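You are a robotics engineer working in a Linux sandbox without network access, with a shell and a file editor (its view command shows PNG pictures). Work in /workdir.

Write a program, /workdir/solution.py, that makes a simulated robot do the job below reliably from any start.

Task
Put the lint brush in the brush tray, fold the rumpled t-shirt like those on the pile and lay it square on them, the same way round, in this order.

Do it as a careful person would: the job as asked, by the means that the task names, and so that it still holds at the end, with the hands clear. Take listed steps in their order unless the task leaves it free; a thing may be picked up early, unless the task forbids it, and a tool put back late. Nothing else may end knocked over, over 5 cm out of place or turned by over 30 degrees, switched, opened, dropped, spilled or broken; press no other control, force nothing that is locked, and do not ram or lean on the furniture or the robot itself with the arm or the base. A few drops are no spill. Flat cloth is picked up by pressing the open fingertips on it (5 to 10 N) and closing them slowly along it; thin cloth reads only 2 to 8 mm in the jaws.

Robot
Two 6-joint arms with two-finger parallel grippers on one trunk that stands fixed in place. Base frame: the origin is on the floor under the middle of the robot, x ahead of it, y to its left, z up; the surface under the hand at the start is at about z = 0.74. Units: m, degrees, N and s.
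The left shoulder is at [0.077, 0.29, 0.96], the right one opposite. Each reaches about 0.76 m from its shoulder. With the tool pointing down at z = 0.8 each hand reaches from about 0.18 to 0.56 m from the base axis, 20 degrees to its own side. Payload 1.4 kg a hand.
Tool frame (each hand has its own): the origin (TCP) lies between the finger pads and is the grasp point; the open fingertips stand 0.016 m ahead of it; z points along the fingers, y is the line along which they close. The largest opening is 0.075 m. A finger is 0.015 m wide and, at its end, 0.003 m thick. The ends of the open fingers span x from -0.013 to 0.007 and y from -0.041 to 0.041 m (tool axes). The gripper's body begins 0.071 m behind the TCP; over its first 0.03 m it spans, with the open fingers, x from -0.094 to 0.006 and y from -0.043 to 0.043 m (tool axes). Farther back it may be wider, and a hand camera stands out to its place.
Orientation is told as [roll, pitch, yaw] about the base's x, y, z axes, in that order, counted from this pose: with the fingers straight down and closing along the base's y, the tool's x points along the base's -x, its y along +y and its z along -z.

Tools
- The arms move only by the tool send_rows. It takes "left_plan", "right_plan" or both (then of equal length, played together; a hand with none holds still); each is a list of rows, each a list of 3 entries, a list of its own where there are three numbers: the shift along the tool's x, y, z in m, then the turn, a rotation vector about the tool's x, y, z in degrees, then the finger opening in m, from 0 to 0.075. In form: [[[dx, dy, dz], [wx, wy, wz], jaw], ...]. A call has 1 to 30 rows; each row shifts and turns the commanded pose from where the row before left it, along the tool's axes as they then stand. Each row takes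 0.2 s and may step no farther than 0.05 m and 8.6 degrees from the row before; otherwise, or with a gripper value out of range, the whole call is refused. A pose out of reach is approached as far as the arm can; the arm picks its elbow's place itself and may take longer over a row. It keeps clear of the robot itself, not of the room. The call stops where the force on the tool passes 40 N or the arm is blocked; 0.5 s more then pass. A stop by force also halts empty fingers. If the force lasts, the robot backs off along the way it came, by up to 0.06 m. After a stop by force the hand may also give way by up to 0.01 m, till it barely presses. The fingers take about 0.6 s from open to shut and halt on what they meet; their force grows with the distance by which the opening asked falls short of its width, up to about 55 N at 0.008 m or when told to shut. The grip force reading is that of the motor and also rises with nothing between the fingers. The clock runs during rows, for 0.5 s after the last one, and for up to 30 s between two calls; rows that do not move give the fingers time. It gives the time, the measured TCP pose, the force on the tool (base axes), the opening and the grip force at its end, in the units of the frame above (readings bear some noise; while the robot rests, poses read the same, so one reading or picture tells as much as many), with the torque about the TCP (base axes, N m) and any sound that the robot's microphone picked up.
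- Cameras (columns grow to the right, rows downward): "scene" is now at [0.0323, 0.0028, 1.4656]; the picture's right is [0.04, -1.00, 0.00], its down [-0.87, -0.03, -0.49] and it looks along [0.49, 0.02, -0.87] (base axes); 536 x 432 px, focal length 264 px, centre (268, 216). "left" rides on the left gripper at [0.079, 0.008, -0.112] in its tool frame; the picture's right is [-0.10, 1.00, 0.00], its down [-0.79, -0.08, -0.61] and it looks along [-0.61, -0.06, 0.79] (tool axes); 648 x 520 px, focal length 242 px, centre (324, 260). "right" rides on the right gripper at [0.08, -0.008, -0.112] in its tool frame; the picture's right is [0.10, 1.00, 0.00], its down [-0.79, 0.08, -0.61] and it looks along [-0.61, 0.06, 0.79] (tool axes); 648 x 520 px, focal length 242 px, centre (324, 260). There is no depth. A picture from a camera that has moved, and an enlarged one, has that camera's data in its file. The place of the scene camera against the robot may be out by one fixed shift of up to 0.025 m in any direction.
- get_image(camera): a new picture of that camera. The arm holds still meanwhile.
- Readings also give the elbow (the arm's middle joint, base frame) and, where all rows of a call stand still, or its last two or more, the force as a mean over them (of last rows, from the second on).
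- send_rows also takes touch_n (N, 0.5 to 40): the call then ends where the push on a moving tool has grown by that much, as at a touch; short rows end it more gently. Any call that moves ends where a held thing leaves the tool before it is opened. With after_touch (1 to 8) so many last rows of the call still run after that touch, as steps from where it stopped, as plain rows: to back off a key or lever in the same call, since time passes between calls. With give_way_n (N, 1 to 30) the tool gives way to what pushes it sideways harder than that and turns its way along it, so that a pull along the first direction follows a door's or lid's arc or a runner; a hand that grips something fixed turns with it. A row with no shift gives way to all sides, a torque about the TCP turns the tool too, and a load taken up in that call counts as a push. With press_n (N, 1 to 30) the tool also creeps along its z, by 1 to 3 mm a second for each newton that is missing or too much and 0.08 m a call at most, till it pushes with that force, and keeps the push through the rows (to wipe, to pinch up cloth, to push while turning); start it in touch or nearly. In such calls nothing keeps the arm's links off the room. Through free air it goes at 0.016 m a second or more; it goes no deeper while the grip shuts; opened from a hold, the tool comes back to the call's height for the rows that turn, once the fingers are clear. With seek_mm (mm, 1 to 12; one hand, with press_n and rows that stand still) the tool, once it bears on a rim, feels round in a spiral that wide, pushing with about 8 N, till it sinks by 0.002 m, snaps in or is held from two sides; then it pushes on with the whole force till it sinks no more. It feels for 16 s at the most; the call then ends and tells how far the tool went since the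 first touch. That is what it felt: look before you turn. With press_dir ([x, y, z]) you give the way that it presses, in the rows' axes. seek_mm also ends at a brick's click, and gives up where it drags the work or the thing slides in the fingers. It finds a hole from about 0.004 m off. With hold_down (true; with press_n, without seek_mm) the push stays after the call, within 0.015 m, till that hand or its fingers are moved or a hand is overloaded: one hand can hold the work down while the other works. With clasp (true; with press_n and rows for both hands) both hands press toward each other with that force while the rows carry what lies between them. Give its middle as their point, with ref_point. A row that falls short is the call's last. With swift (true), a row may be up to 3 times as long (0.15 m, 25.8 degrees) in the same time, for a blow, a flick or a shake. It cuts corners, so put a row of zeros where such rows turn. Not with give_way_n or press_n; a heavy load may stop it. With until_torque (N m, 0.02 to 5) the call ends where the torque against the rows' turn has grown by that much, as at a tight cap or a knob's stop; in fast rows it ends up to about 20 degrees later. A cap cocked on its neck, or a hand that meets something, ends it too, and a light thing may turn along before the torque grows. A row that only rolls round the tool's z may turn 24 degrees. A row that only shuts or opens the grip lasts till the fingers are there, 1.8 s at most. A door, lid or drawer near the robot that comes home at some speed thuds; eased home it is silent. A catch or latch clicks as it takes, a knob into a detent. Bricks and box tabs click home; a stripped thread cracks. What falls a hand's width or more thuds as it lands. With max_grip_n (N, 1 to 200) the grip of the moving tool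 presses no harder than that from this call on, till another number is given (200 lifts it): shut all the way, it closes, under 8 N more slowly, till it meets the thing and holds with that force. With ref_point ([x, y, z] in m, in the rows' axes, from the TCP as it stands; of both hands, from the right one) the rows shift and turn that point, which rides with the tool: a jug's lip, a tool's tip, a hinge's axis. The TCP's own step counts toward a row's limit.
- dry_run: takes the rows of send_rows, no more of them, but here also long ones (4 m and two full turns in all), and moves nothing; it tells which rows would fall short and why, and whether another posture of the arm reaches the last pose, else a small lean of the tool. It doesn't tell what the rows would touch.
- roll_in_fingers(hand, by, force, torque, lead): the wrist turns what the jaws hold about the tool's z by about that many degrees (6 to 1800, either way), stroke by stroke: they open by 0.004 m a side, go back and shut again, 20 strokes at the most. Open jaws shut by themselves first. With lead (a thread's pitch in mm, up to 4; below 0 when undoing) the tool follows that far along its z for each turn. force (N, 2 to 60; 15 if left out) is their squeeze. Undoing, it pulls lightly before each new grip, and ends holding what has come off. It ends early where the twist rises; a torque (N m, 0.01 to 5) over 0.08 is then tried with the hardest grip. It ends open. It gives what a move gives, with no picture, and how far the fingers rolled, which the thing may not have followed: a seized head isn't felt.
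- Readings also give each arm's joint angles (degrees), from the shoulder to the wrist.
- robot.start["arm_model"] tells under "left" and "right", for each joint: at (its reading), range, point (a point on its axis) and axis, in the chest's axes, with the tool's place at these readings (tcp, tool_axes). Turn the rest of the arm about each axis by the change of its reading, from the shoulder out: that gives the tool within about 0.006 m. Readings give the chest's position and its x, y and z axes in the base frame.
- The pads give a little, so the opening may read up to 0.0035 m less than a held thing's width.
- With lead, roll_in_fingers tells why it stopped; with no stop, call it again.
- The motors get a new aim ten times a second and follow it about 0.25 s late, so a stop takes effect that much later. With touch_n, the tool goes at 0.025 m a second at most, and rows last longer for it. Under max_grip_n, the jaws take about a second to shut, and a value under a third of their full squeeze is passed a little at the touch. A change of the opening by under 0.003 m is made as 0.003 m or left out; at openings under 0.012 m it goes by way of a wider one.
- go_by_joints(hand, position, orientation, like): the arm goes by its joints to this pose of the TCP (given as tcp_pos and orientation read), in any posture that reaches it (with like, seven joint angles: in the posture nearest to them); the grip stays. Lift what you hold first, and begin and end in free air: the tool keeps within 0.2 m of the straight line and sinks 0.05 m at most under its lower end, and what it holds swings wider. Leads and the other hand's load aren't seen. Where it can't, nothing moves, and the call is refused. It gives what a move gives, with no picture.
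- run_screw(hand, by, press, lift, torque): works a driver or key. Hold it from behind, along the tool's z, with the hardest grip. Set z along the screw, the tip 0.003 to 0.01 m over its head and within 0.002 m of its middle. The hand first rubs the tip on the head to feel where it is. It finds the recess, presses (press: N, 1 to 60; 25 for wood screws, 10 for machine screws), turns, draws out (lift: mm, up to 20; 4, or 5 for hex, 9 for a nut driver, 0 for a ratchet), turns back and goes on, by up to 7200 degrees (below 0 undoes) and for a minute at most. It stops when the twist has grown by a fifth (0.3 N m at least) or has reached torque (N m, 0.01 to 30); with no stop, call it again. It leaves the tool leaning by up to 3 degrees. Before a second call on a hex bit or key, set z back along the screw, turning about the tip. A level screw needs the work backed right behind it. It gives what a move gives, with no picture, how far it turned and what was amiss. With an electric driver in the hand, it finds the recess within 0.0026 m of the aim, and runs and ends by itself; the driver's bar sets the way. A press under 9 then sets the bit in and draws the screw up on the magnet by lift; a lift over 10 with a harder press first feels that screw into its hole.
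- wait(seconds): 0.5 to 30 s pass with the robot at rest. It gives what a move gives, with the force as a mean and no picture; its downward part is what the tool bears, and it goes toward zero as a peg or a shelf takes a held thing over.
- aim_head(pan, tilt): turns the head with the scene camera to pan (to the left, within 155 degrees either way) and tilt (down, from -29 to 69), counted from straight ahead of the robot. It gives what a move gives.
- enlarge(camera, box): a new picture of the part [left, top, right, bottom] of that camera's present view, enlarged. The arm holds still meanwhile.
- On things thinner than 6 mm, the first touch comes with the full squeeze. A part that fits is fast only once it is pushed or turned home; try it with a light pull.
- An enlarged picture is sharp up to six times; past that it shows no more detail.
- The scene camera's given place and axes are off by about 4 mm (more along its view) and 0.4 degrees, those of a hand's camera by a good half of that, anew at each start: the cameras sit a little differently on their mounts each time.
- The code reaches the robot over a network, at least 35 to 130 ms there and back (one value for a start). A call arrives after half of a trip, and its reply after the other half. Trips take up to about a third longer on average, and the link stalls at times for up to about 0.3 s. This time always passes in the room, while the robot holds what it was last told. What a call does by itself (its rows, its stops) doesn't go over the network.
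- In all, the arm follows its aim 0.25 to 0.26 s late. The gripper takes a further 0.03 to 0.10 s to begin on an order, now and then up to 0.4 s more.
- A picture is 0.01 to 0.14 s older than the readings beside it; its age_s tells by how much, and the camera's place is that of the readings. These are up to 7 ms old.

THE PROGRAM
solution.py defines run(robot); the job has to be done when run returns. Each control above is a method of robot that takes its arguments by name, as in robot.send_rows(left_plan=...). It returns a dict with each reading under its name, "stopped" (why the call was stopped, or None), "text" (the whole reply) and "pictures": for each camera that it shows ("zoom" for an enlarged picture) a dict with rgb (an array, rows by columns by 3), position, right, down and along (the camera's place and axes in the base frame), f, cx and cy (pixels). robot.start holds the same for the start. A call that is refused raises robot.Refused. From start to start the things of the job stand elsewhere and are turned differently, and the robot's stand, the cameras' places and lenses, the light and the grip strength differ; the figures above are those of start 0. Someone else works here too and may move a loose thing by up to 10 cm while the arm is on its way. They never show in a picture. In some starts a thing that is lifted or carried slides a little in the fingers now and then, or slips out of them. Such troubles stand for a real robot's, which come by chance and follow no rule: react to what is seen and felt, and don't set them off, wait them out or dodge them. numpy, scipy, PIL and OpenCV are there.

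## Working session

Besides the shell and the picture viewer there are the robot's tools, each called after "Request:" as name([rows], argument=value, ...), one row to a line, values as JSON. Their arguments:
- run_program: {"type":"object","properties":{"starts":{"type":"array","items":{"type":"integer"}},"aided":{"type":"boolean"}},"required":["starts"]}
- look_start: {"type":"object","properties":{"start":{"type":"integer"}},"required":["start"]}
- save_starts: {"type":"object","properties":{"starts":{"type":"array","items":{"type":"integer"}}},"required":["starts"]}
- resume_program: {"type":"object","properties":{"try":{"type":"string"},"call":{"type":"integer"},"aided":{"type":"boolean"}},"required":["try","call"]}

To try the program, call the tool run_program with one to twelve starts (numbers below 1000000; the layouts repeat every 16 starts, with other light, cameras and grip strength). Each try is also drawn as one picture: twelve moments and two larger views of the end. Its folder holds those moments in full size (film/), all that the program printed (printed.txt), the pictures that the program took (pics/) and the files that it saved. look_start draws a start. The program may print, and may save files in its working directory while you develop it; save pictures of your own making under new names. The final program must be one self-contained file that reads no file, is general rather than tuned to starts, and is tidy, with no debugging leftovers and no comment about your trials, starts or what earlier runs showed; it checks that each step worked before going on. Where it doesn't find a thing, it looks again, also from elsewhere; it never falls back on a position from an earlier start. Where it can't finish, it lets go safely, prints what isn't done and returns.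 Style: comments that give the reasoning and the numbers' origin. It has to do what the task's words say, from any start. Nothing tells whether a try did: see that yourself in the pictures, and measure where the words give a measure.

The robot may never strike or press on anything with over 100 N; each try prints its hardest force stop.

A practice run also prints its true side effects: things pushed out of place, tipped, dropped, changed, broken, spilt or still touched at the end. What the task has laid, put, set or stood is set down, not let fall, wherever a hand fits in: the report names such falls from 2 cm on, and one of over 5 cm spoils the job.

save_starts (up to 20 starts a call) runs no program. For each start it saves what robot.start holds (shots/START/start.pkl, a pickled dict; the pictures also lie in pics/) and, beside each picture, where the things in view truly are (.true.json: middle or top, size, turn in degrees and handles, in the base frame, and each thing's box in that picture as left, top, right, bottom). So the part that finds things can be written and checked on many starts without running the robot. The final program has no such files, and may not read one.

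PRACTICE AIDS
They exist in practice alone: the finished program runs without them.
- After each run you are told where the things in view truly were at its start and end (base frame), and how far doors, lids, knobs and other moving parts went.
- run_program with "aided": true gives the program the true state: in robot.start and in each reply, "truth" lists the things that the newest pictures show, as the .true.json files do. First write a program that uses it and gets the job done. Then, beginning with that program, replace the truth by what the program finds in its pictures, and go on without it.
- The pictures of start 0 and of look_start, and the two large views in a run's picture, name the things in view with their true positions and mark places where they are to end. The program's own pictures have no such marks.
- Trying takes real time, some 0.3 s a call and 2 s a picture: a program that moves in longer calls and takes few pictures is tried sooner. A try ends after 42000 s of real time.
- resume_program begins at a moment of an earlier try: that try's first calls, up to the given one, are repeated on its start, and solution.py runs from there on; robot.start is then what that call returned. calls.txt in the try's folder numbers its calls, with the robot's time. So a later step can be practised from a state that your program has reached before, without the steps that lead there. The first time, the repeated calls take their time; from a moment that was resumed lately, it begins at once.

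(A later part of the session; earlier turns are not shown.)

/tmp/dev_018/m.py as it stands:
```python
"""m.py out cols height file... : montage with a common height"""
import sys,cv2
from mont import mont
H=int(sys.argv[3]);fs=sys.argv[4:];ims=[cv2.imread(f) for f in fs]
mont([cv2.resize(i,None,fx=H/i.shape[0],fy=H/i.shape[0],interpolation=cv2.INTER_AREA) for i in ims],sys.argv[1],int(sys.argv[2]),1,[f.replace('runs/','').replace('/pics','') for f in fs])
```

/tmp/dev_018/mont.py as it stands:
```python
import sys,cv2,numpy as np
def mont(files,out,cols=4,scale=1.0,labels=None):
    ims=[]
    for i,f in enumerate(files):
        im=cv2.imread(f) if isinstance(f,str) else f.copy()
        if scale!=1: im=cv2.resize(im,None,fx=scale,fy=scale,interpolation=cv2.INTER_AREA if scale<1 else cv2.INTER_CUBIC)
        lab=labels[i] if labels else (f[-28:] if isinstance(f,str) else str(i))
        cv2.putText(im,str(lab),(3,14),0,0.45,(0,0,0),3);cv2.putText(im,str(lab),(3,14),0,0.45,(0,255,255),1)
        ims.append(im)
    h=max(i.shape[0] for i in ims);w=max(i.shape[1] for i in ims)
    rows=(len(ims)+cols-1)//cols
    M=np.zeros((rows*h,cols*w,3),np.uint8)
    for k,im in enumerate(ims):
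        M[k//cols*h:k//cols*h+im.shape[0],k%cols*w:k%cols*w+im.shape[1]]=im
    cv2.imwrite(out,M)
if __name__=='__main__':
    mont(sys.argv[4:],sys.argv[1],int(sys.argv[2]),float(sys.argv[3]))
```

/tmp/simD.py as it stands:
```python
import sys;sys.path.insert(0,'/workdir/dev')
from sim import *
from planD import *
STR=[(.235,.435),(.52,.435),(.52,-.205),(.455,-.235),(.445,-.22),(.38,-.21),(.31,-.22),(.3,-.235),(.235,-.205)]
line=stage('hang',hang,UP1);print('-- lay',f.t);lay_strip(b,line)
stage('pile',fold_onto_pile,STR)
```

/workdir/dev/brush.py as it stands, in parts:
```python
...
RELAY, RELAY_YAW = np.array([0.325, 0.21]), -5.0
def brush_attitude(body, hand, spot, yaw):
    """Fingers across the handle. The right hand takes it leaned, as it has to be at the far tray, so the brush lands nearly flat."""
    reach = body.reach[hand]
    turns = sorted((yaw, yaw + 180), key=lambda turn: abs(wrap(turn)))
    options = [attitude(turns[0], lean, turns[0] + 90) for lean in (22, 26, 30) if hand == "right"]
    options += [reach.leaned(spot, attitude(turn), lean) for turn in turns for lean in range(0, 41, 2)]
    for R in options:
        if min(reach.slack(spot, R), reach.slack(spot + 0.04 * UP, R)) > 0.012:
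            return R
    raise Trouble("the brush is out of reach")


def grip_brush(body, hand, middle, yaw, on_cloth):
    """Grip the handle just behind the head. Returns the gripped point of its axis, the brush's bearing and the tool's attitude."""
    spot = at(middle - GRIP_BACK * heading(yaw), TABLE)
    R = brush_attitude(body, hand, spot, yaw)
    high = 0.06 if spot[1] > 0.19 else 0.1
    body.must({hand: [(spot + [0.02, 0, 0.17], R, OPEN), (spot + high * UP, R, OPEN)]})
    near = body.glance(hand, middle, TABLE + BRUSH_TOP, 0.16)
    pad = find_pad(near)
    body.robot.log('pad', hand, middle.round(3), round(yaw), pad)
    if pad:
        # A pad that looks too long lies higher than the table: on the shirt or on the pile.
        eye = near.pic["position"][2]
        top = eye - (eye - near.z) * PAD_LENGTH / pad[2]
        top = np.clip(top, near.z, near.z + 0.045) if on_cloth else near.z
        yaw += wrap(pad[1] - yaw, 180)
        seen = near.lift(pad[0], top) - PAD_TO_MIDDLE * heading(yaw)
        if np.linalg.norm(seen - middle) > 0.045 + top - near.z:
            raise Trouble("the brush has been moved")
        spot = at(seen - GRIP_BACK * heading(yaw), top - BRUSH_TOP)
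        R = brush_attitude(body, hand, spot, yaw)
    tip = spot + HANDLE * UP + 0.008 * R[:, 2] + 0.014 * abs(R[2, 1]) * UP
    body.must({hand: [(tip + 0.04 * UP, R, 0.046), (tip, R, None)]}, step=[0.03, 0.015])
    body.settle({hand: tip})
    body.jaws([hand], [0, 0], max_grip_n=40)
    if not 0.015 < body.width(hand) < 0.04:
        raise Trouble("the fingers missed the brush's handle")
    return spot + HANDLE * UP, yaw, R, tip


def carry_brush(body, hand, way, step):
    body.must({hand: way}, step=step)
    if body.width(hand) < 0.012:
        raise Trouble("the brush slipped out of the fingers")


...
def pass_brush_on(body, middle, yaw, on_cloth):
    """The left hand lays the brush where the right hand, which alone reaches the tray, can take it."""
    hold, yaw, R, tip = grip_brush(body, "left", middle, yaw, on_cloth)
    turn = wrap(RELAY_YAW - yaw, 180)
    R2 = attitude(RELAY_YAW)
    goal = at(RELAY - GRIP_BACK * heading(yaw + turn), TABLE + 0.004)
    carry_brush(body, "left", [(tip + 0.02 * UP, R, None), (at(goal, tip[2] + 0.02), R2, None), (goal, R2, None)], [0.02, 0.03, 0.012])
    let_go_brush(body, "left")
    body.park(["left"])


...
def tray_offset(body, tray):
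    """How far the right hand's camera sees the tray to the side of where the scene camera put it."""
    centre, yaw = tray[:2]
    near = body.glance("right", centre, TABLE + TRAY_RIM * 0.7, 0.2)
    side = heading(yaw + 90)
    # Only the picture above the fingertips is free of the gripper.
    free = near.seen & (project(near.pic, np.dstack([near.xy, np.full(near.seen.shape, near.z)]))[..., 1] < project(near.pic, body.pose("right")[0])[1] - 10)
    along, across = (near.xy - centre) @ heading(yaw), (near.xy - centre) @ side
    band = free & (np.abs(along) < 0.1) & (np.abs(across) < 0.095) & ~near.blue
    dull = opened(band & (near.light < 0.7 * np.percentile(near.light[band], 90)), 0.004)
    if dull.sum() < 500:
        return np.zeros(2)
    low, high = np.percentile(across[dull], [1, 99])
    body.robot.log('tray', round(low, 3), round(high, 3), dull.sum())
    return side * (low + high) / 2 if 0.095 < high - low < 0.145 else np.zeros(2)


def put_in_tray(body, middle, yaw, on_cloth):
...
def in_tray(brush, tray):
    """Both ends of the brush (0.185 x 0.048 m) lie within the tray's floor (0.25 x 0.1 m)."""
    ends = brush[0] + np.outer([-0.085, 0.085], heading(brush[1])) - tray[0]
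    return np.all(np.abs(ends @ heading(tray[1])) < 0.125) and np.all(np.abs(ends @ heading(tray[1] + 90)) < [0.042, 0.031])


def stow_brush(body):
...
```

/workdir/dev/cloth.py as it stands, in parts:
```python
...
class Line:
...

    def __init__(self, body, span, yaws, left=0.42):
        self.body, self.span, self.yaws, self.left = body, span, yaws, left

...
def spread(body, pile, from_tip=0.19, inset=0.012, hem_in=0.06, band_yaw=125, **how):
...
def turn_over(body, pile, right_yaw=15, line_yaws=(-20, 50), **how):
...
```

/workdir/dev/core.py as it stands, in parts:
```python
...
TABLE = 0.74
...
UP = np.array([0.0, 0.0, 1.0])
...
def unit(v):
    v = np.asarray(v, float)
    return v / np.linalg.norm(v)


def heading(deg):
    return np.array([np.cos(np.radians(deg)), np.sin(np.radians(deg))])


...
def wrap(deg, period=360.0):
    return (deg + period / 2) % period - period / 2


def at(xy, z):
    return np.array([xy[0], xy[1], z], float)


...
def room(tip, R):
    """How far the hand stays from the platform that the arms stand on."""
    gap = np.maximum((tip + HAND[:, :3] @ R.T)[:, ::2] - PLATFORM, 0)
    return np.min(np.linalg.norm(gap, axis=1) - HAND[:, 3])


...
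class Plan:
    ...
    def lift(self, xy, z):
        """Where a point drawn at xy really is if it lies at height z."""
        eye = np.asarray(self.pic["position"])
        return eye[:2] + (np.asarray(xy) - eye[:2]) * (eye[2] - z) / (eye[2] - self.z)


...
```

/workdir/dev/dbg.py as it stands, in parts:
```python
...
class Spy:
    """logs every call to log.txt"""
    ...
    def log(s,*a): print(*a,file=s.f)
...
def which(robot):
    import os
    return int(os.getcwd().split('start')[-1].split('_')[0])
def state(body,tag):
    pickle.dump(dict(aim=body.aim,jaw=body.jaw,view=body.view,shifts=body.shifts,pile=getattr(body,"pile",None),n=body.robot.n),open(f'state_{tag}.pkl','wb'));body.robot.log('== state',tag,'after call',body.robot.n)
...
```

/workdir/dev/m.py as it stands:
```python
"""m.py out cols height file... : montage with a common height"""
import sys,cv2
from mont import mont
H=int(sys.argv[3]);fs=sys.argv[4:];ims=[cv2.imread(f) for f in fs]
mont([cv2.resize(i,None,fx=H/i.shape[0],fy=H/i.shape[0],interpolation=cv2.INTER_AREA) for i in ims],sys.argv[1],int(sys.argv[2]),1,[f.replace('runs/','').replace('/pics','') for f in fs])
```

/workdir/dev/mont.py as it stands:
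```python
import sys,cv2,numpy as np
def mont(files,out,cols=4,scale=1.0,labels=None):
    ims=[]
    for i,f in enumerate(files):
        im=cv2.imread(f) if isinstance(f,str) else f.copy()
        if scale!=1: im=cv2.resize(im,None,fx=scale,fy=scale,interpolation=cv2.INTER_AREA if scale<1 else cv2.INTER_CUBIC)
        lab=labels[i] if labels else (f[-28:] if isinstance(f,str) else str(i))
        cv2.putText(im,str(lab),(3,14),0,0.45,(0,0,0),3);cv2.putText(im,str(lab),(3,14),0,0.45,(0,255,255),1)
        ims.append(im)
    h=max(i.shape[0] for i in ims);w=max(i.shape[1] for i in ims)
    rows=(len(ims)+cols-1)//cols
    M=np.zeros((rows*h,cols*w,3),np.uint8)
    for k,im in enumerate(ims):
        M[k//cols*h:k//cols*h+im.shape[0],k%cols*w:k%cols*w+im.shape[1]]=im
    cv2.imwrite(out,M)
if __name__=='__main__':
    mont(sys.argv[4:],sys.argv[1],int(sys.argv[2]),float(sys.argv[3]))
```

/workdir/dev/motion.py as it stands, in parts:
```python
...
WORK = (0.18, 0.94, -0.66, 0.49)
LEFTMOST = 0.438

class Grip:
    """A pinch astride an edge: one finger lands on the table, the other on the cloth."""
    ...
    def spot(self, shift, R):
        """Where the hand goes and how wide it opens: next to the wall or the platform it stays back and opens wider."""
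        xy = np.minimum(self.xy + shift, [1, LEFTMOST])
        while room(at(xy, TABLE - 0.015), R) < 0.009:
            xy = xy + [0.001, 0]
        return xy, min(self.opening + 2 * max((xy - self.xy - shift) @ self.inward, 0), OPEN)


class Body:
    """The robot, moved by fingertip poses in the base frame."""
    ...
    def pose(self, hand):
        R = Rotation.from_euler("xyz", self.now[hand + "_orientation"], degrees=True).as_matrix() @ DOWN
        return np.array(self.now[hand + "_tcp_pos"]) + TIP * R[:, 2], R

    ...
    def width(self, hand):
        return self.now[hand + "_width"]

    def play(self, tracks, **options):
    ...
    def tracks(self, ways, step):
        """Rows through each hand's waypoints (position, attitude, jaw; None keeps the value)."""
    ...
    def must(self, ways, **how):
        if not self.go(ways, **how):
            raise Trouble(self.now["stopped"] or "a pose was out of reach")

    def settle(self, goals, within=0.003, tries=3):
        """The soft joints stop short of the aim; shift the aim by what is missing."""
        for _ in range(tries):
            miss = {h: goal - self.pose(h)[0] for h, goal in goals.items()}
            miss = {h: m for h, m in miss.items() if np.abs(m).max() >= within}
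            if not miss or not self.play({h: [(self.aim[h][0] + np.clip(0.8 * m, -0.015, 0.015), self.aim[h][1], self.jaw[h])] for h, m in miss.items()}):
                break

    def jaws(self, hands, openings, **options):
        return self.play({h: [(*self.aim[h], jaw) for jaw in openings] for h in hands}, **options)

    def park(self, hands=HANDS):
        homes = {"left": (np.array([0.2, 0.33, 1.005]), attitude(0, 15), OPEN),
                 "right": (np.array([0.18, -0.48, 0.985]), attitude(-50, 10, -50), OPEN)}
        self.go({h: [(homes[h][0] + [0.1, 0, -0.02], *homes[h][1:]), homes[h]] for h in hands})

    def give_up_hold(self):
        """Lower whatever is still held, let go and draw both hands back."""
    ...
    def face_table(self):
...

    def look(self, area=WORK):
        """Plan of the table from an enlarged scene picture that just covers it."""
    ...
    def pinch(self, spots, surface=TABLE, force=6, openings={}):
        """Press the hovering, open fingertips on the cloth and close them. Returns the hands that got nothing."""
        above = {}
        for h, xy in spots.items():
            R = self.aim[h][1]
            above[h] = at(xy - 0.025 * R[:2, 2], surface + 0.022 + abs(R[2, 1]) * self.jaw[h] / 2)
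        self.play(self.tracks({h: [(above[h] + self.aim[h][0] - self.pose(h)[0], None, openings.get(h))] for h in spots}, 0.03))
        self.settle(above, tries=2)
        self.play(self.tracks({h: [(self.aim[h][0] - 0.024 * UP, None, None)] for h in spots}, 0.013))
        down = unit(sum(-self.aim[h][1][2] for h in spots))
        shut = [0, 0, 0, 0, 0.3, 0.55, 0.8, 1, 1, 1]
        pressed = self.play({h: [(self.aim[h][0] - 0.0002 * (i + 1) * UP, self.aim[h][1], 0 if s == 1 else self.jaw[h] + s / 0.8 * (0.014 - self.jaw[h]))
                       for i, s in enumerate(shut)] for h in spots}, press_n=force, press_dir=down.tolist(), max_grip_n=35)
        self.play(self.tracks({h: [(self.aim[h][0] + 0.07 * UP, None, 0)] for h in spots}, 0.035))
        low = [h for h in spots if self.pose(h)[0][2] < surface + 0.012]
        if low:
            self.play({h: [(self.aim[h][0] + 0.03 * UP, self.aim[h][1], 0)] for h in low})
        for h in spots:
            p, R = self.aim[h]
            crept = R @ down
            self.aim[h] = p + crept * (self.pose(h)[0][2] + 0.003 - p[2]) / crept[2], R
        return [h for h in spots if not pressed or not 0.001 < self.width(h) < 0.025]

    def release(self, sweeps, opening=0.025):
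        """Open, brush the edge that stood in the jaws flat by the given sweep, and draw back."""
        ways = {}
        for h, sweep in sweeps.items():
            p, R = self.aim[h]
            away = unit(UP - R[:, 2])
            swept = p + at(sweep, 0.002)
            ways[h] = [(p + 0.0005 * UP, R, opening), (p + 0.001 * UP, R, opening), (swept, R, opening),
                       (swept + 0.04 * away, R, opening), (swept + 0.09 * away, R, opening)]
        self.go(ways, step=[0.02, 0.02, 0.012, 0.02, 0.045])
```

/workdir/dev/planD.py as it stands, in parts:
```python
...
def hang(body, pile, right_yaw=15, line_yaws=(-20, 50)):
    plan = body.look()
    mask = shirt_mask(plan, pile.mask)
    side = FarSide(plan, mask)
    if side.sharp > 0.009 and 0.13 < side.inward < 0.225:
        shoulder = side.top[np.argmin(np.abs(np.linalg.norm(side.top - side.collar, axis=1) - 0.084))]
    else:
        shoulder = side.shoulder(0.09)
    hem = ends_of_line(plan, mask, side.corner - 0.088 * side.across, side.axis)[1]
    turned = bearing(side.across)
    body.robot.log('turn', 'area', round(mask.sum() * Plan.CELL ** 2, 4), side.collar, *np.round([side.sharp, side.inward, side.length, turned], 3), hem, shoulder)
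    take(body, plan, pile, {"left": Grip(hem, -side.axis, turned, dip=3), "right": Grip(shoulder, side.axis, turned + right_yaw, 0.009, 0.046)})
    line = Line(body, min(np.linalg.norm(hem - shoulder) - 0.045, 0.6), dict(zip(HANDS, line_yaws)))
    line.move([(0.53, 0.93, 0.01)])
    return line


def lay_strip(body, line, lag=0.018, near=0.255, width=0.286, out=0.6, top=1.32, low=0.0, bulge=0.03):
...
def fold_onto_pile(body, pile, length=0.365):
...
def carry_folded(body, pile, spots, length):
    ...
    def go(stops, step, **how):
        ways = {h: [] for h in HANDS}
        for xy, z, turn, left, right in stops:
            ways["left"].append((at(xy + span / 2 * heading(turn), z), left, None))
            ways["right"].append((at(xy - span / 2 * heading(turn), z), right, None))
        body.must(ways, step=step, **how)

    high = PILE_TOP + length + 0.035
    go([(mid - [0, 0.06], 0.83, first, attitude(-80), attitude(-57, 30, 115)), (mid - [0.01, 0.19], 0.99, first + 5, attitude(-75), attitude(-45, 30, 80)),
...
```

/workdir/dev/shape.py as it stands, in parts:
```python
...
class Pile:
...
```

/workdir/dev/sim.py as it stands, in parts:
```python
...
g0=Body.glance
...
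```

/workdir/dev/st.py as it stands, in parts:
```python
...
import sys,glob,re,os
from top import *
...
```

View /workdir/view/a.png

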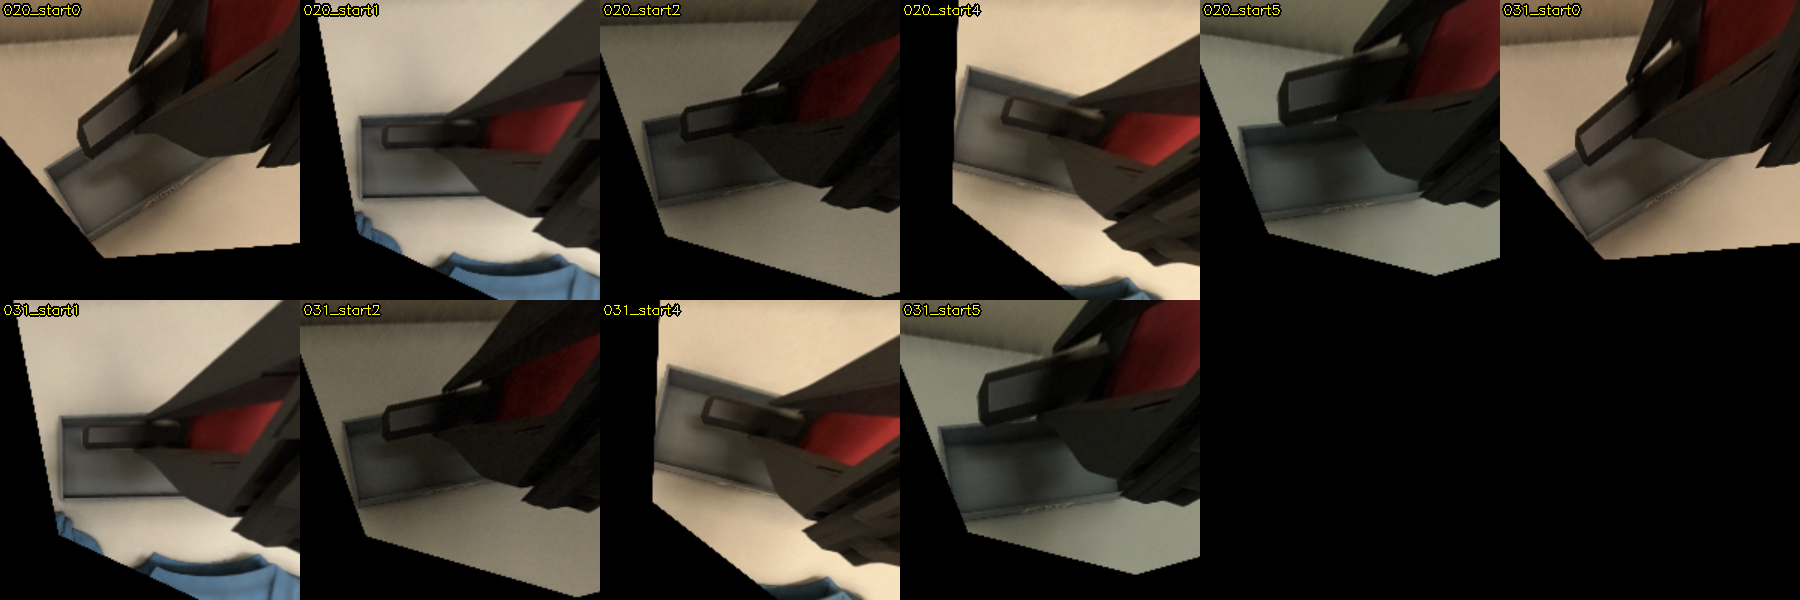

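```bash
cd /workdir; ls runs/031_start5/pics | grep png | tail -12; python3 dev/m.py view/a.png 2 640 runs/031_start5/film/10_170s.png runs/031_start5/film/07_107s.png $(ls runs/031_start5/pics/*_left.png | tail -2); grep -c "blocked" runs/0*/log.txt | grep -v ":0"; grep -h -B3 -A2 "blocked" runs/0{16,18,20,22,26}*/log.txt | cut -c1-190 | head -60
```

```text
057_left.png
070_scene.png
077_zoom.png
079_left.png
080_right.png
095_scene.png
102_zoom.png
104_left.png
105_right.png
113_left.png
128_zoom.png
130_zoom.png
runs/007_start5/log.txt:1
runs/008_start0/log.txt:1
runs/009_start4/log.txt:1
runs/011_start2/log.txt:1
runs/018_start1/log.txt:1
runs/018_start2/log.txt:1
runs/020_start1/log.txt:1
runs/020_start5/log.txt:1
runs/024_start4/log.txt:1
runs/025_start4/log.txt:1
runs/031_start1/log.txt:1
runs/031_start5/log.txt:3
#69 enlarge {'camera': 'scene', 'box': [58, 117, 525, 344]} t=None real=1273
      shirt [[0.31, 0.414, 0.755], [0.447, 0.359, 0.748], [0.393, -0.101, 0.773], [0.431, -0.09, 0.746]] neck [0.248, -0.15, 0.758] open 0.49 top 0.795 {}
strip 88.0 82.9 0.295 {'left': (array([ 0.22984011, -0.13413898]), array([0.25011007, 0.4465073 ])), 'right': (array([ 0.45661931, -0.14028845]), array([0.51092922, 0.2953392 ]))}
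#70 send_rows {'left_plan': 19, 'right_plan': 19} t=133.7 real=1276 STOP stopped in row 17 (left hand): the arm was blocked (arm near the other arm); the commanded pose is now the measured o
      l [0.2662, -0.0407, 0.8986] [-1.5, 10.5, -4.4] F [3.3, -5.1, -0.3] w 0.0403 g 0.1
      r [0.4352, -0.2081, 0.9041] [-2.7, -1.3, -13.5] F [6.0, 2.7, 0.2] w 0.0398 g 0.1
--
#64 enlarge {'camera': 'scene', 'box': [86, 129, 490, 326]} t=None real=1202
      shirt [[0.338, 0.413, 0.744], [0.424, 0.319, 0.75], [0.395, -0.161, 0.756], [0.423, -0.071, 0.745]] neck [0.291, -0.174, 0.758] open 0.52 top 0.787 {}
strip 84.5 85.2 0.295 {'left': (array([ 0.21670019, -0.18844219]), array([0.27667775, 0.43869632])), 'right': (array([ 0.48005028, -0.09839881]), array([0.51805479, 0.35601471]))}
#65 send_rows {'left_plan': 20, 'right_plan': 20} t=132.3 real=1205 STOP stopped in row 16 (left hand): the arm was blocked (arm near the other arm); the commanded pose is now the measured o
      l [0.2682, -0.0187, 0.8973] [-0.8, 5.0, -3.7] F [2.9, -4.2, -0.5] w 0.0407 g 0.1
      r [0.4478, -0.2118, 0.9087] [-2.3, -2.8, -18.7] F [6.0, 2.1, -0.2] w 0.0401 g 0.1
--
      shirt [[0.53, 0.461, 0.742], [0.312, 0.417, 0.751], [0.38, -0.129, 0.745], [0.688, -0.059, 0.743]] neck [0.35, -0.224, 0.742] open 0.74 top 0.772 {}
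      things [('lint brush', [0.683, -0.31, 0.756], -91.0, 0, [0.185, 0.048, 0.025]), ('brush tray', [0.686, -0.323, 0.744], -89.0, None, [0.25, 0.1]), ('folded cle', [0.367, -0.396, 0.769],
turn area 0.2545 [ 0.44  -0.228] 0.015 0.182 0.675 7.57 [0.42412925 0.46076713] [ 0.51  -0.186]
#83 send_rows {'left_plan': 20, 'right_plan': 20} t=145.8 real=903 STOP stopped in row 20 (left hand): the arm was blocked; the commanded pose is now the measured one
      l [0.4096, 0.4378, 0.8804] [0.1, -1.0, 6.6] F [-0.2, -1.1, -0.1] w 0.042 g 0.0
      r [0.4967, -0.1944, 0.867] [-0.4, -1.6, 20.8] F [6.5, 1.9, 0.7] w 0.0422 g 0.1
--
      shirt [[0.544, 0.46, 0.742], [0.296, 0.419, 0.746], [0.349, -0.132, 0.746], [0.703, -0.033, 0.741]] neck [0.382, -0.207, 0.742] open 0.76 top 0.769 {}
      things [('lint brush', [0.774, -0.308, 0.756], -83.0, 0, [0.185, 0.048, 0.025]), ('brush tray', [0.754, -0.31, 0.744], -79.0, None, [0.25, 0.1]), ('folded cle', [0.367, -0.396, 0.769],
turn area 0.2737 [ 0.48  -0.226] 0.013 0.162 0.681 4.96 [0.49567165 0.46083261] [ 0.552 -0.188]
#85 send_rows {'left_plan': 22, 'right_plan': 22} t=141.3 real=804 STOP stopped in row 22 (left hand): the arm was blocked; the commanded pose is now the measured one
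      l [0.4681, 0.4405, 0.8726] [0.4, -2.0, 3.6] F [4.5, 0.8, 0.6] w 0.0416 g 0.1
      r [0.5351, -0.168, 0.8494] [-0.3, -8.2, 19.1] F [-4.0, 0.3, -1.5] w 0.0422 g 0.1grep: runs/022*/log.txt: No such file or directory
grep: runs/026*/log.txt: No such file or directory
```

View /workdir/view/a.png

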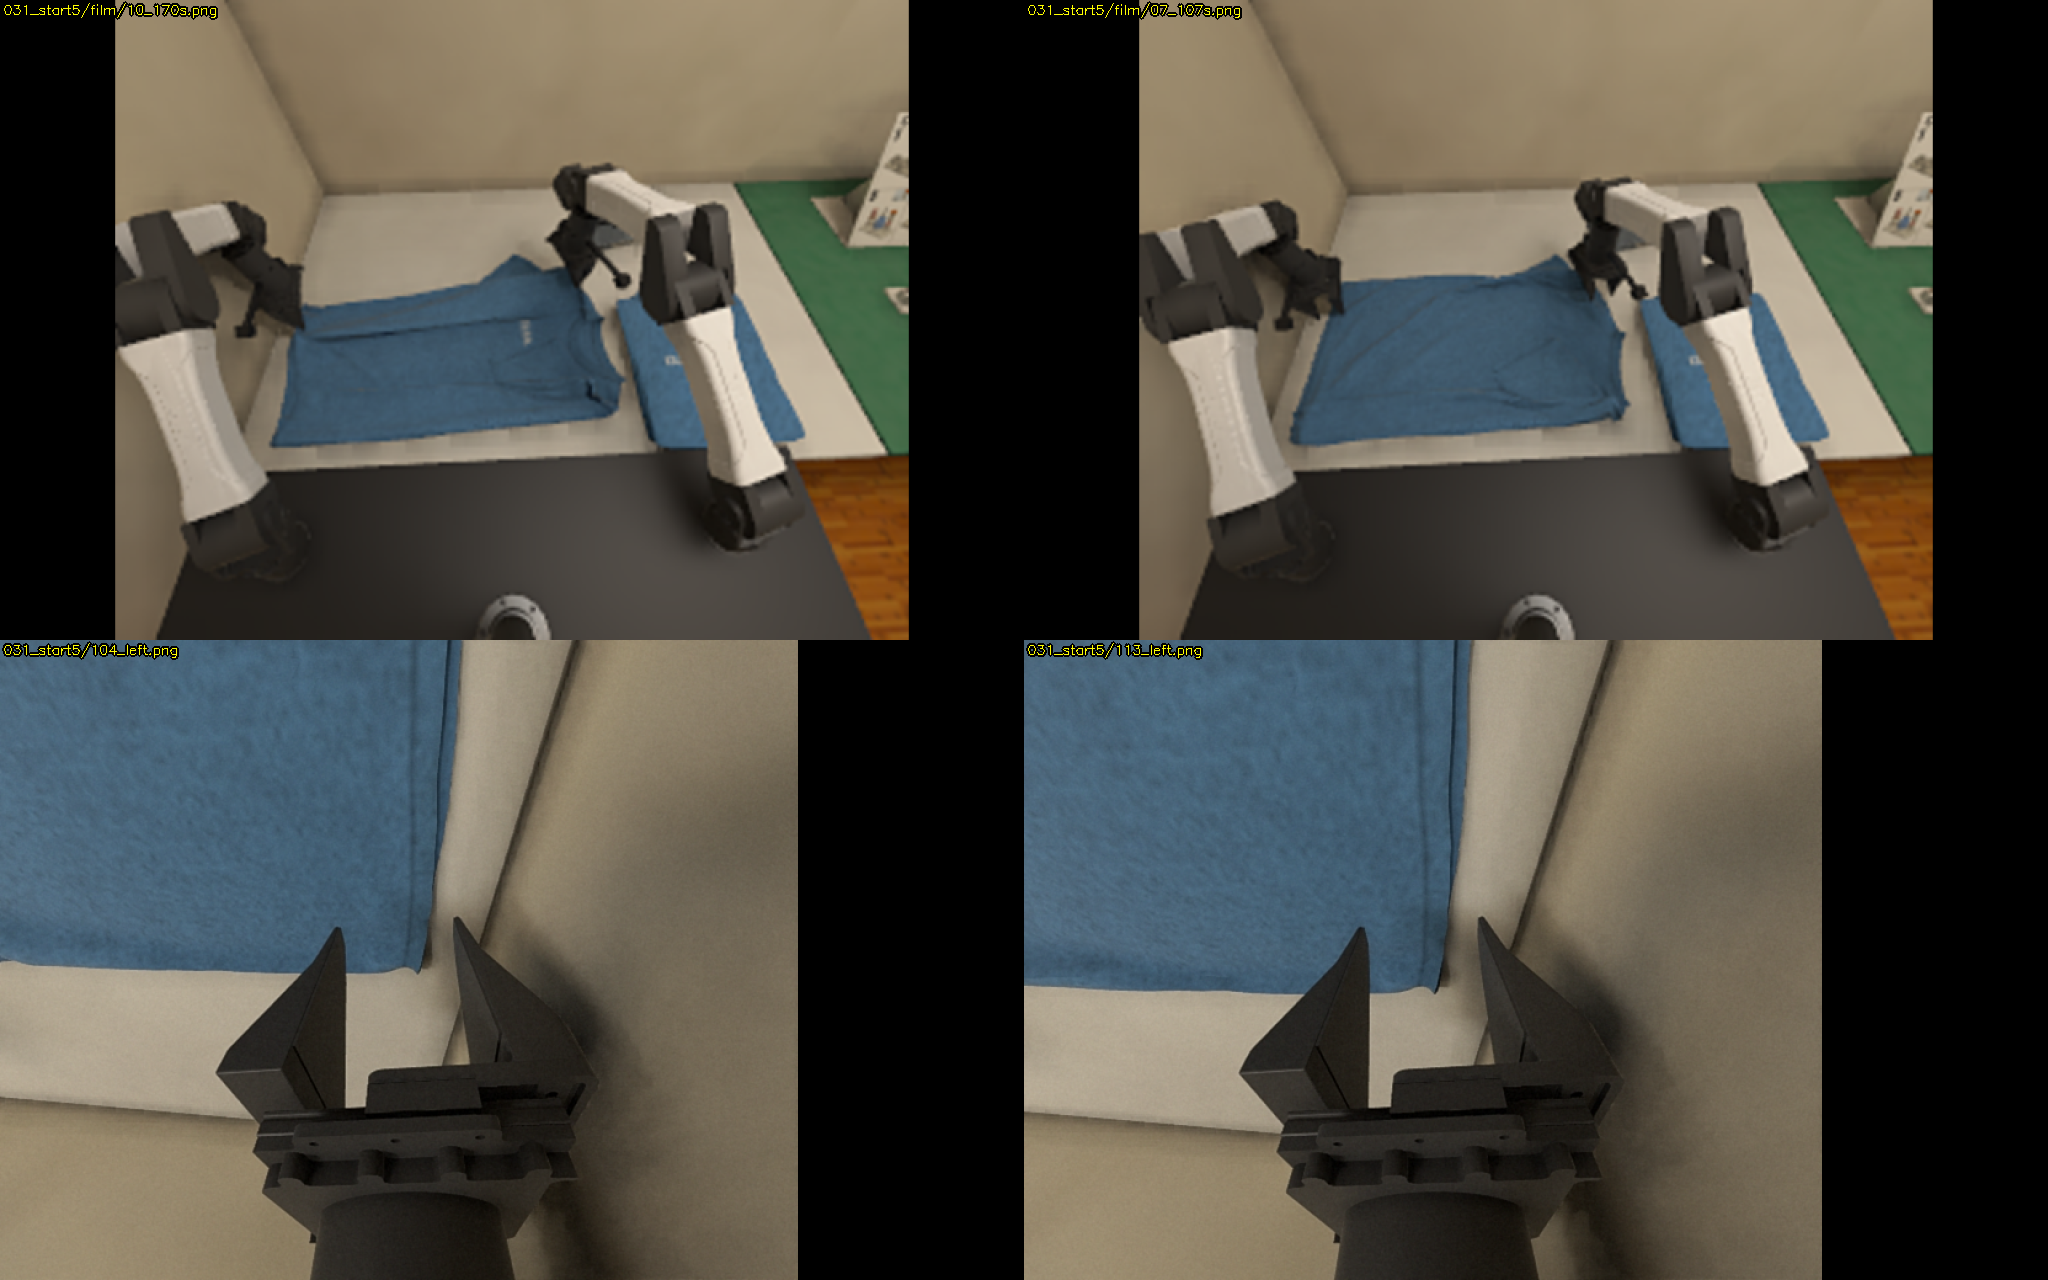

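```bash
cd /workdir; python3 - <<'E'
s=open('dev/motion.py').read()
s=s.replace('LEFTMOST = 0.438','LEFTMOST = 0.457')
s=s.replace('''        xy = np.minimum(self.xy + shift, [1, LEFTMOST])
        while room(at(xy, TABLE - 0.015), R) < 0.009:
            xy = xy + [0.001, 0]
''','''        xy = self.xy + shift
        if xy[1] + self.opening / 2 > LEFTMOST:
            return np.array([xy[0], LEFTMOST - self.opening / 2]), self.opening
        while room(at(xy, TABLE - 0.015), R) < 0.009:
            xy = xy + [0.001, 0]
''')
a=s.index("        down = unit(sum(");b=s.index("    def release(")
s=s[:a]+'''        pressed = self.press_shut(list(spots), surface, force)
        return [h for h in spots if not pressed or not 0.001 < self.width(h) < 0.025]

    def press_shut(self, hands, surface, force, lift=0.07):
        """Press the open fingertips down, close them slowly and lift."""
        down = unit(sum(-self.aim[h][1][2] for h in hands))
        shut = [0, 0, 0, 0, 0.3, 0.55, 0.8, 1, 1, 1]
        pressed = self.play({h: [(self.aim[h][0] - 0.0002 * (i + 1) * UP, self.aim[h][1], 0 if s == 1 else self.jaw[h] + s / 0.8 * (0.014 - self.jaw[h]))
                                 for i, s in enumerate(shut)] for h in hands}, press_n=force, press_dir=down.tolist(), max_grip_n=35)
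        touch = {h: self.pose(h)[0][2] for h in hands}
        self.play(self.tracks({h: [(self.aim[h][0] + lift * UP, None, 0)] for h in hands}, 0.035))
        low = [h for h in hands if self.pose(h)[0][2] < touch[h] + 0.012]
        if low:
            self.play({h: [(self.aim[h][0] + 0.03 * UP, self.aim[h][1], 0)] for h in low})
        for h in hands:
            p, R = self.aim[h]
            crept = R @ down
            self.aim[h] = p + crept * (self.pose(h)[0][2] + 0.003 - p[2]) / crept[2], R
        return pressed

'''+s[b:]
open('dev/motion.py','w').write(s)

s=open('dev/brush.py').read()
s=s.replace('for lean in range(0, 41, 2)]','for lean in range(0, 57, 2)]')
s=s.replace('''    body.must({hand: [(tip + 0.04 * UP, R, 0.046), (tip, R, None)]}, step=[0.03, 0.015])
    body.settle({hand: tip})
    body.jaws([hand], [0, 0], max_grip_n=40)
''','''    # Along the fingers' own line the handle stays between them, whatever its true height.
    above = tip - 0.04 * R[:, 2]
    body.must({hand: (above, R, 0.058)}, step=0.03)
    body.settle({hand: above}, tries=1)
    body.play(body.tracks({hand: [(body.aim[hand][0] + 0.034 * R[:, 2], None, None)]}, 0.012))
    body.press_shut([hand], TABLE, 2, 0.04)
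''')
s=s.replace('''    carry_brush(body, "left", [(tip + 0.02 * UP, R, None), (at(goal, tip[2] + 0.02), R2, None), (goal, R2, None)], [0.02, 0.03, 0.012])''','''    carry_brush(body, "left", [(at(goal, tip[2] + 0.025), R2, None), (goal, R2, None)], [0.03, 0.012])''')
s=s.replace('''    low, high = np.percentile(across[dull], [1, 99])
    body.robot.log('tray', round(low, 3), round(high, 3), dull.sum())
    return side * (low + high) / 2 if 0.095 < high - low < 0.145 else np.zeros(2)''','''    # The held brush hides the far rim; the near one is 0.056 m from the middle.
    shift = np.percentile(across[dull], 1) + 0.056
    body.robot.log('tray', round(shift, 3), dull.sum())
    return side * shift if abs(shift) < 0.03 else np.zeros(2)''')
s=s.replace('    side = heading(yaw + 90)\n','    side = heading(wrap(yaw + 90, 180))\n')
s=s.replace('[0.042, 0.031]','[0.04, 0.025]')
open('dev/brush.py','w').write(s)

s=open('dev/cloth.py').read()
s=s.replace('yaws, left=0.42','yaws, left=0.412').replace('Grip(hem, -side.axis, turned, dip=3)','Grip(hem, -side.axis, min(turned, 0) - 14, dip=3)')
open('dev/cloth.py','w').write(s)
s=open('dev/planD.py').read()
s=s.replace('Grip(hem, -side.axis, turned, dip=3)','Grip(hem, -side.axis, min(turned, 0) - 14, dip=3)')
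s=s.replace("        body.must(ways, step=step, **how)\n\n    high","        body.go(ways, step=step, **how)\n\n    high")
open('dev/planD.py','w').write(s)
E
cat > solution.py <<'E'
import sys;sys.path.insert(0,'/workdir/dev')
from planD import *
import dbg,traceback
def run(robot):
    n=dbg.which(robot)%6;robot=dbg.Spy(robot);b=Body(robot);b.face_table();b.park()
    try:
        stow_brush(b);dbg.state(b,'brush')
        pile=Pile(b.look());b.pile=pile
        spread(b,pile);dbg.state(b,'down')
        turn_over(b,pile);dbg.state(b,'up')
        line=hang(b,pile)
        lay_strip(b,line,**[dict(),dict(bulge=.07),dict(out=.66),dict(low=-.015,bulge=.07),dict(out=.66,bulge=.07),dict(low=.01,bulge=0)][n]);dbg.state(b,'strip')
        fold_onto_pile(b,pile);dbg.state(b,'done')
    except Exception as e: print(repr(e),traceback.format_exc().split('\n')[-6:-3]);b.give_up_hold()
    b.look();b.look((.16,.62,-.6,-.2))
E
python3 /tmp/simD.py; cat > /tmp/simB.py <<'E'
import sys;sys.path.insert(0,'/workdir/dev')
from sim import *
b.glance=lambda hand,xy,z=.745,size=.12:g0(b,hand,xy,z,size)
import brush
brush.find_pad=lambda p:None
Body.width=lambda s,h:.021
pass_brush_on(b,np.array([.41,.29]),5,False)
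brush.find_tray=lambda p:(np.array([.76,-.31]),-79,.28,.13)
put_in_tray(b,RELAY,-5,False)
E
python3 /tmp/simB.py
```

```text
[ 0.36881494 -0.389617  ] 0.3566902160644531 0.2831850891113281 0.8615261912345886
-- hang from call 1
-- lay 7
-- pile from call 19
UNREACH call 26 left 7 [ 0.522 -0.244  1.157] -0.002 [-63.  88. -32.] 0.52
[ 0.36881494 -0.389617  ] 0.3566902160644531 0.2831850891113281 0.8615261912345886
```

Request:
run_program(starts=[0,1,2,3,4,5], aided=true)

```text
start 0: the program ran to its end; ended at 228 s after 127 calls; force stops 0; side effects: none; picture: runs/032_start0/film.png
truly, at the start (base frame, m): lint brush middle [0.439, 0.333, 0.752], turned -24.0 degrees; brush tray top [0.726, -0.392, 0.744], turned -59.0 degrees; cleanroom t-shirt middle [0.451, -0.041, 0.754], its own corners (two of the hem, then the upper outer ends) [[0.212, 0.164, 0.742], [0.201, -0.19, 0.764], [0.577, -0.237, 0.743], [0.594, 0.231, 0.747]], the middle of its top edge [0.597, -0.049, 0.77], 44% lying open; folded cleanroom t-shirt middle [0.367, -0.396, 0.769], turned -89.0 degrees; folded cleanroom t-shirt middle [0.385, -0.403, 0.749], turned -91.0 degrees
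truly, at the end (base frame, m): lint brush middle [0.731, -0.38, 0.756], turned -59.0 degrees; brush tray top [0.726, -0.392, 0.744], turned -59.0 degrees; cleanroom t-shirt middle [0.349, -0.433, 0.793], its own corners (two of the hem, then the upper outer ends) [[0.411, -0.266, 0.782], [0.438, -0.536, 0.776], [0.431, -0.476, 0.785], [0.43, -0.252, 0.761]], the middle of its top edge [0.504, -0.54, 0.771], 34% lying open; folded cleanroom t-shirt middle [0.367, -0.396, 0.769], turned -89.0 degrees; folded cleanroom t-shirt middle [0.385, -0.403, 0.749], turned -91.0 degrees

start 1: the program ran to its end; ended at 240 s after 130 calls; force stops 0; side effects: none; picture: runs/032_start1/film.png
truly, at the start (base frame, m): lint brush middle [0.401, 0.337, 0.752], turned -8.0 degrees; brush tray top [0.686, -0.323, 0.744], turned -90.0 degrees; cleanroom t-shirt middle [0.451, -0.041, 0.754], its own corners (two of the hem, then the upper outer ends) [[0.212, 0.164, 0.742], [0.201, -0.19, 0.764], [0.577, -0.237, 0.743], [0.594, 0.231, 0.747]], the middle of its top edge [0.597, -0.049, 0.77], 44% lying open; folded cleanroom t-shirt middle [0.367, -0.396, 0.769], turned -89.0 degrees; folded cleanroom t-shirt middle [0.385, -0.403, 0.749], turned -91.0 degrees
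truly, at the end (base frame, m): lint brush middle [0.693, -0.309, 0.756], turned -92.0 degrees; brush tray top [0.686, -0.323, 0.744], turned -90.0 degrees; cleanroom t-shirt middle [0.328, -0.413, 0.787], its own corners (two of the hem, then the upper outer ends) [[0.417, -0.24, 0.742], [0.42, -0.549, 0.741], [0.383, -0.474, 0.783], [0.422, -0.256, 0.778]], the middle of its top edge [0.505, -0.48, 0.781], 37% lying open; folded cleanroom t-shirt middle [0.367, -0.396, 0.769], turned -89.0 degrees; folded cleanroom t-shirt middle [0.385, -0.403, 0.749], turned -91.0 degrees

start 2: the program ran to its end; ended at 235 s after 129 calls; force stops 0; side effects: none; picture: runs/032_start2/film.png
truly, at the start (base frame, m): lint brush middle [0.332, 0.304, 0.752], turned -35.0 degrees; brush tray top [0.738, -0.373, 0.744], turned -80.0 degrees; cleanroom t-shirt middle [0.451, -0.041, 0.754], its own corners (two of the hem, then the upper outer ends) [[0.212, 0.164, 0.742], [0.201, -0.19, 0.764], [0.577, -0.237, 0.743], [0.594, 0.231, 0.747]], the middle of its top edge [0.597, -0.049, 0.77], 44% lying open; folded cleanroom t-shirt middle [0.367, -0.396, 0.769], turned -89.0 degrees; folded cleanroom t-shirt middle [0.385, -0.403, 0.749], turned -91.0 degrees
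truly, at the end (base frame, m): lint brush middle [0.737, -0.373, 0.756], turned -84.0 degrees; brush tray top [0.737, -0.373, 0.744], turned -80.0 degrees; cleanroom t-shirt middle [0.337, -0.414, 0.789], its own corners (two of the hem, then the upper outer ends) [[0.41, -0.248, 0.76], [0.439, -0.513, 0.787], [0.455, -0.473, 0.79], [0.436, -0.228, 0.741]], the middle of its top edge [0.463, -0.51, 0.783], 34% lying open; folded cleanroom t-shirt middle [0.367, -0.396, 0.769], turned -89.0 degrees; folded cleanroom t-shirt middle [0.385, -0.403, 0.749], turned -91.0 degrees

start 3: the program ran to its end; ended at 247 s after 127 calls; force stops 0; side effects: none; picture: runs/032_start3/film.png
truly, at the start (base frame, m): lint brush middle [0.41, 0.292, 0.752], turned 5.0 degrees; cleanroom t-shirt middle [0.451, -0.041, 0.754], its own corners (two of the hem, then the upper outer ends) [[0.212, 0.164, 0.742], [0.201, -0.19, 0.764], [0.577, -0.237, 0.743], [0.594, 0.231, 0.747]], the middle of its top edge [0.597, -0.049, 0.77], 44% lying open; folded cleanroom t-shirt middle [0.367, -0.396, 0.769], turned -89.0 degrees; folded cleanroom t-shirt middle [0.385, -0.403, 0.749], turned -91.0 degrees
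truly, at the end (base frame, m): lint brush middle [0.694, -0.334, 0.756], turned -87.0 degrees; brush tray top [0.685, -0.365, 0.744], turned -86.0 degrees; cleanroom t-shirt middle [0.344, -0.433, 0.795], its own corners (two of the hem, then the upper outer ends) [[0.473, -0.247, 0.778], [0.477, -0.493, 0.783], [0.418, -0.495, 0.788], [0.423, -0.264, 0.787]], the middle of its top edge [0.504, -0.526, 0.782], 31% lying open; folded cleanroom t-shirt middle [0.367, -0.396, 0.769], turned -89.0 degrees; folded cleanroom t-shirt middle [0.385, -0.403, 0.749], turned -91.0 degrees

start 4: the program ran to its end; ended at 214 s after 113 calls; force stops 0; side effects: none; picture: runs/032_start4/film.png
truly, at the start (base frame, m): lint brush middle [0.328, 0.245, 0.752], turned -20.0 degrees; cleanroom t-shirt middle [0.451, -0.041, 0.754], its own corners (two of the hem, then the upper outer ends) [[0.212, 0.164, 0.742], [0.201, -0.19, 0.764], [0.577, -0.237, 0.743], [0.594, 0.231, 0.747]], the middle of its top edge [0.597, -0.049, 0.77], 44% lying open; folded cleanroom t-shirt middle [0.367, -0.396, 0.769], turned -89.0 degrees; folded cleanroom t-shirt middle [0.385, -0.403, 0.749], turned -91.0 degrees
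truly, at the end (base frame, m): lint brush middle [0.739, -0.35, 0.756], turned -102.0 degrees; brush tray top [0.735, -0.345, 0.744], turned -103.0 degrees; cleanroom t-shirt middle [0.352, -0.442, 0.791], its own corners (two of the hem, then the upper outer ends) [[0.419, -0.253, 0.778], [0.45, -0.497, 0.781], [0.452, -0.555, 0.788], [0.453, -0.265, 0.791]], the middle of its top edge [0.5, -0.539, 0.772], 33% lying open; folded cleanroom t-shirt middle [0.367, -0.396, 0.769], turned -89.0 degrees; folded cleanroom t-shirt middle [0.385, -0.403, 0.749], turned -91.0 degrees

start 5: the program ran to its end; ended at 235 s after 134 calls; force stops 0; side effects: none; picture: runs/032_start5/film.png
truly, at the start (base frame, m): lint brush middle [0.399, 0.276, 0.752], turned 18.0 degrees; cleanroom t-shirt middle [0.451, -0.041, 0.754], its own corners (two of the hem, then the upper outer ends) [[0.212, 0.164, 0.742], [0.201, -0.19, 0.764], [0.577, -0.237, 0.743], [0.594, 0.231, 0.747]], the middle of its top edge [0.597, -0.049, 0.77], 44% lying open; folded cleanroom t-shirt middle [0.367, -0.396, 0.769], turned -89.0 degrees; folded cleanroom t-shirt middle [0.385, -0.403, 0.749], turned -91.0 degrees
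truly, at the end (base frame, m): lint brush middle [0.767, -0.311, 0.756], turned -74.0 degrees; brush tray top [0.754, -0.31, 0.744], turned -79.0 degrees; cleanroom t-shirt middle [0.363, -0.4, 0.786], its own corners (two of the hem, then the upper outer ends) [[0.417, -0.234, 0.742], [0.342, -0.576, 0.749], [0.406, -0.546, 0.76], [0.464, -0.312, 0.785]], the middle of its top edge [0.584, -0.381, 0.75], 42% lying open; folded cleanroom t-shirt middle [0.367, -0.396, 0.769], turned -89.0 degrees; folded cleanroom t-shirt middle [0.385, -0.403, 0.749], turned -91.0 degrees
```

```bash
cd /workdir; cat runs/032_start*/printed.txt; python3 dev/st.py view/a.png 4 0.0019 032 down,up,strip,done
```

```text
(no output)
```

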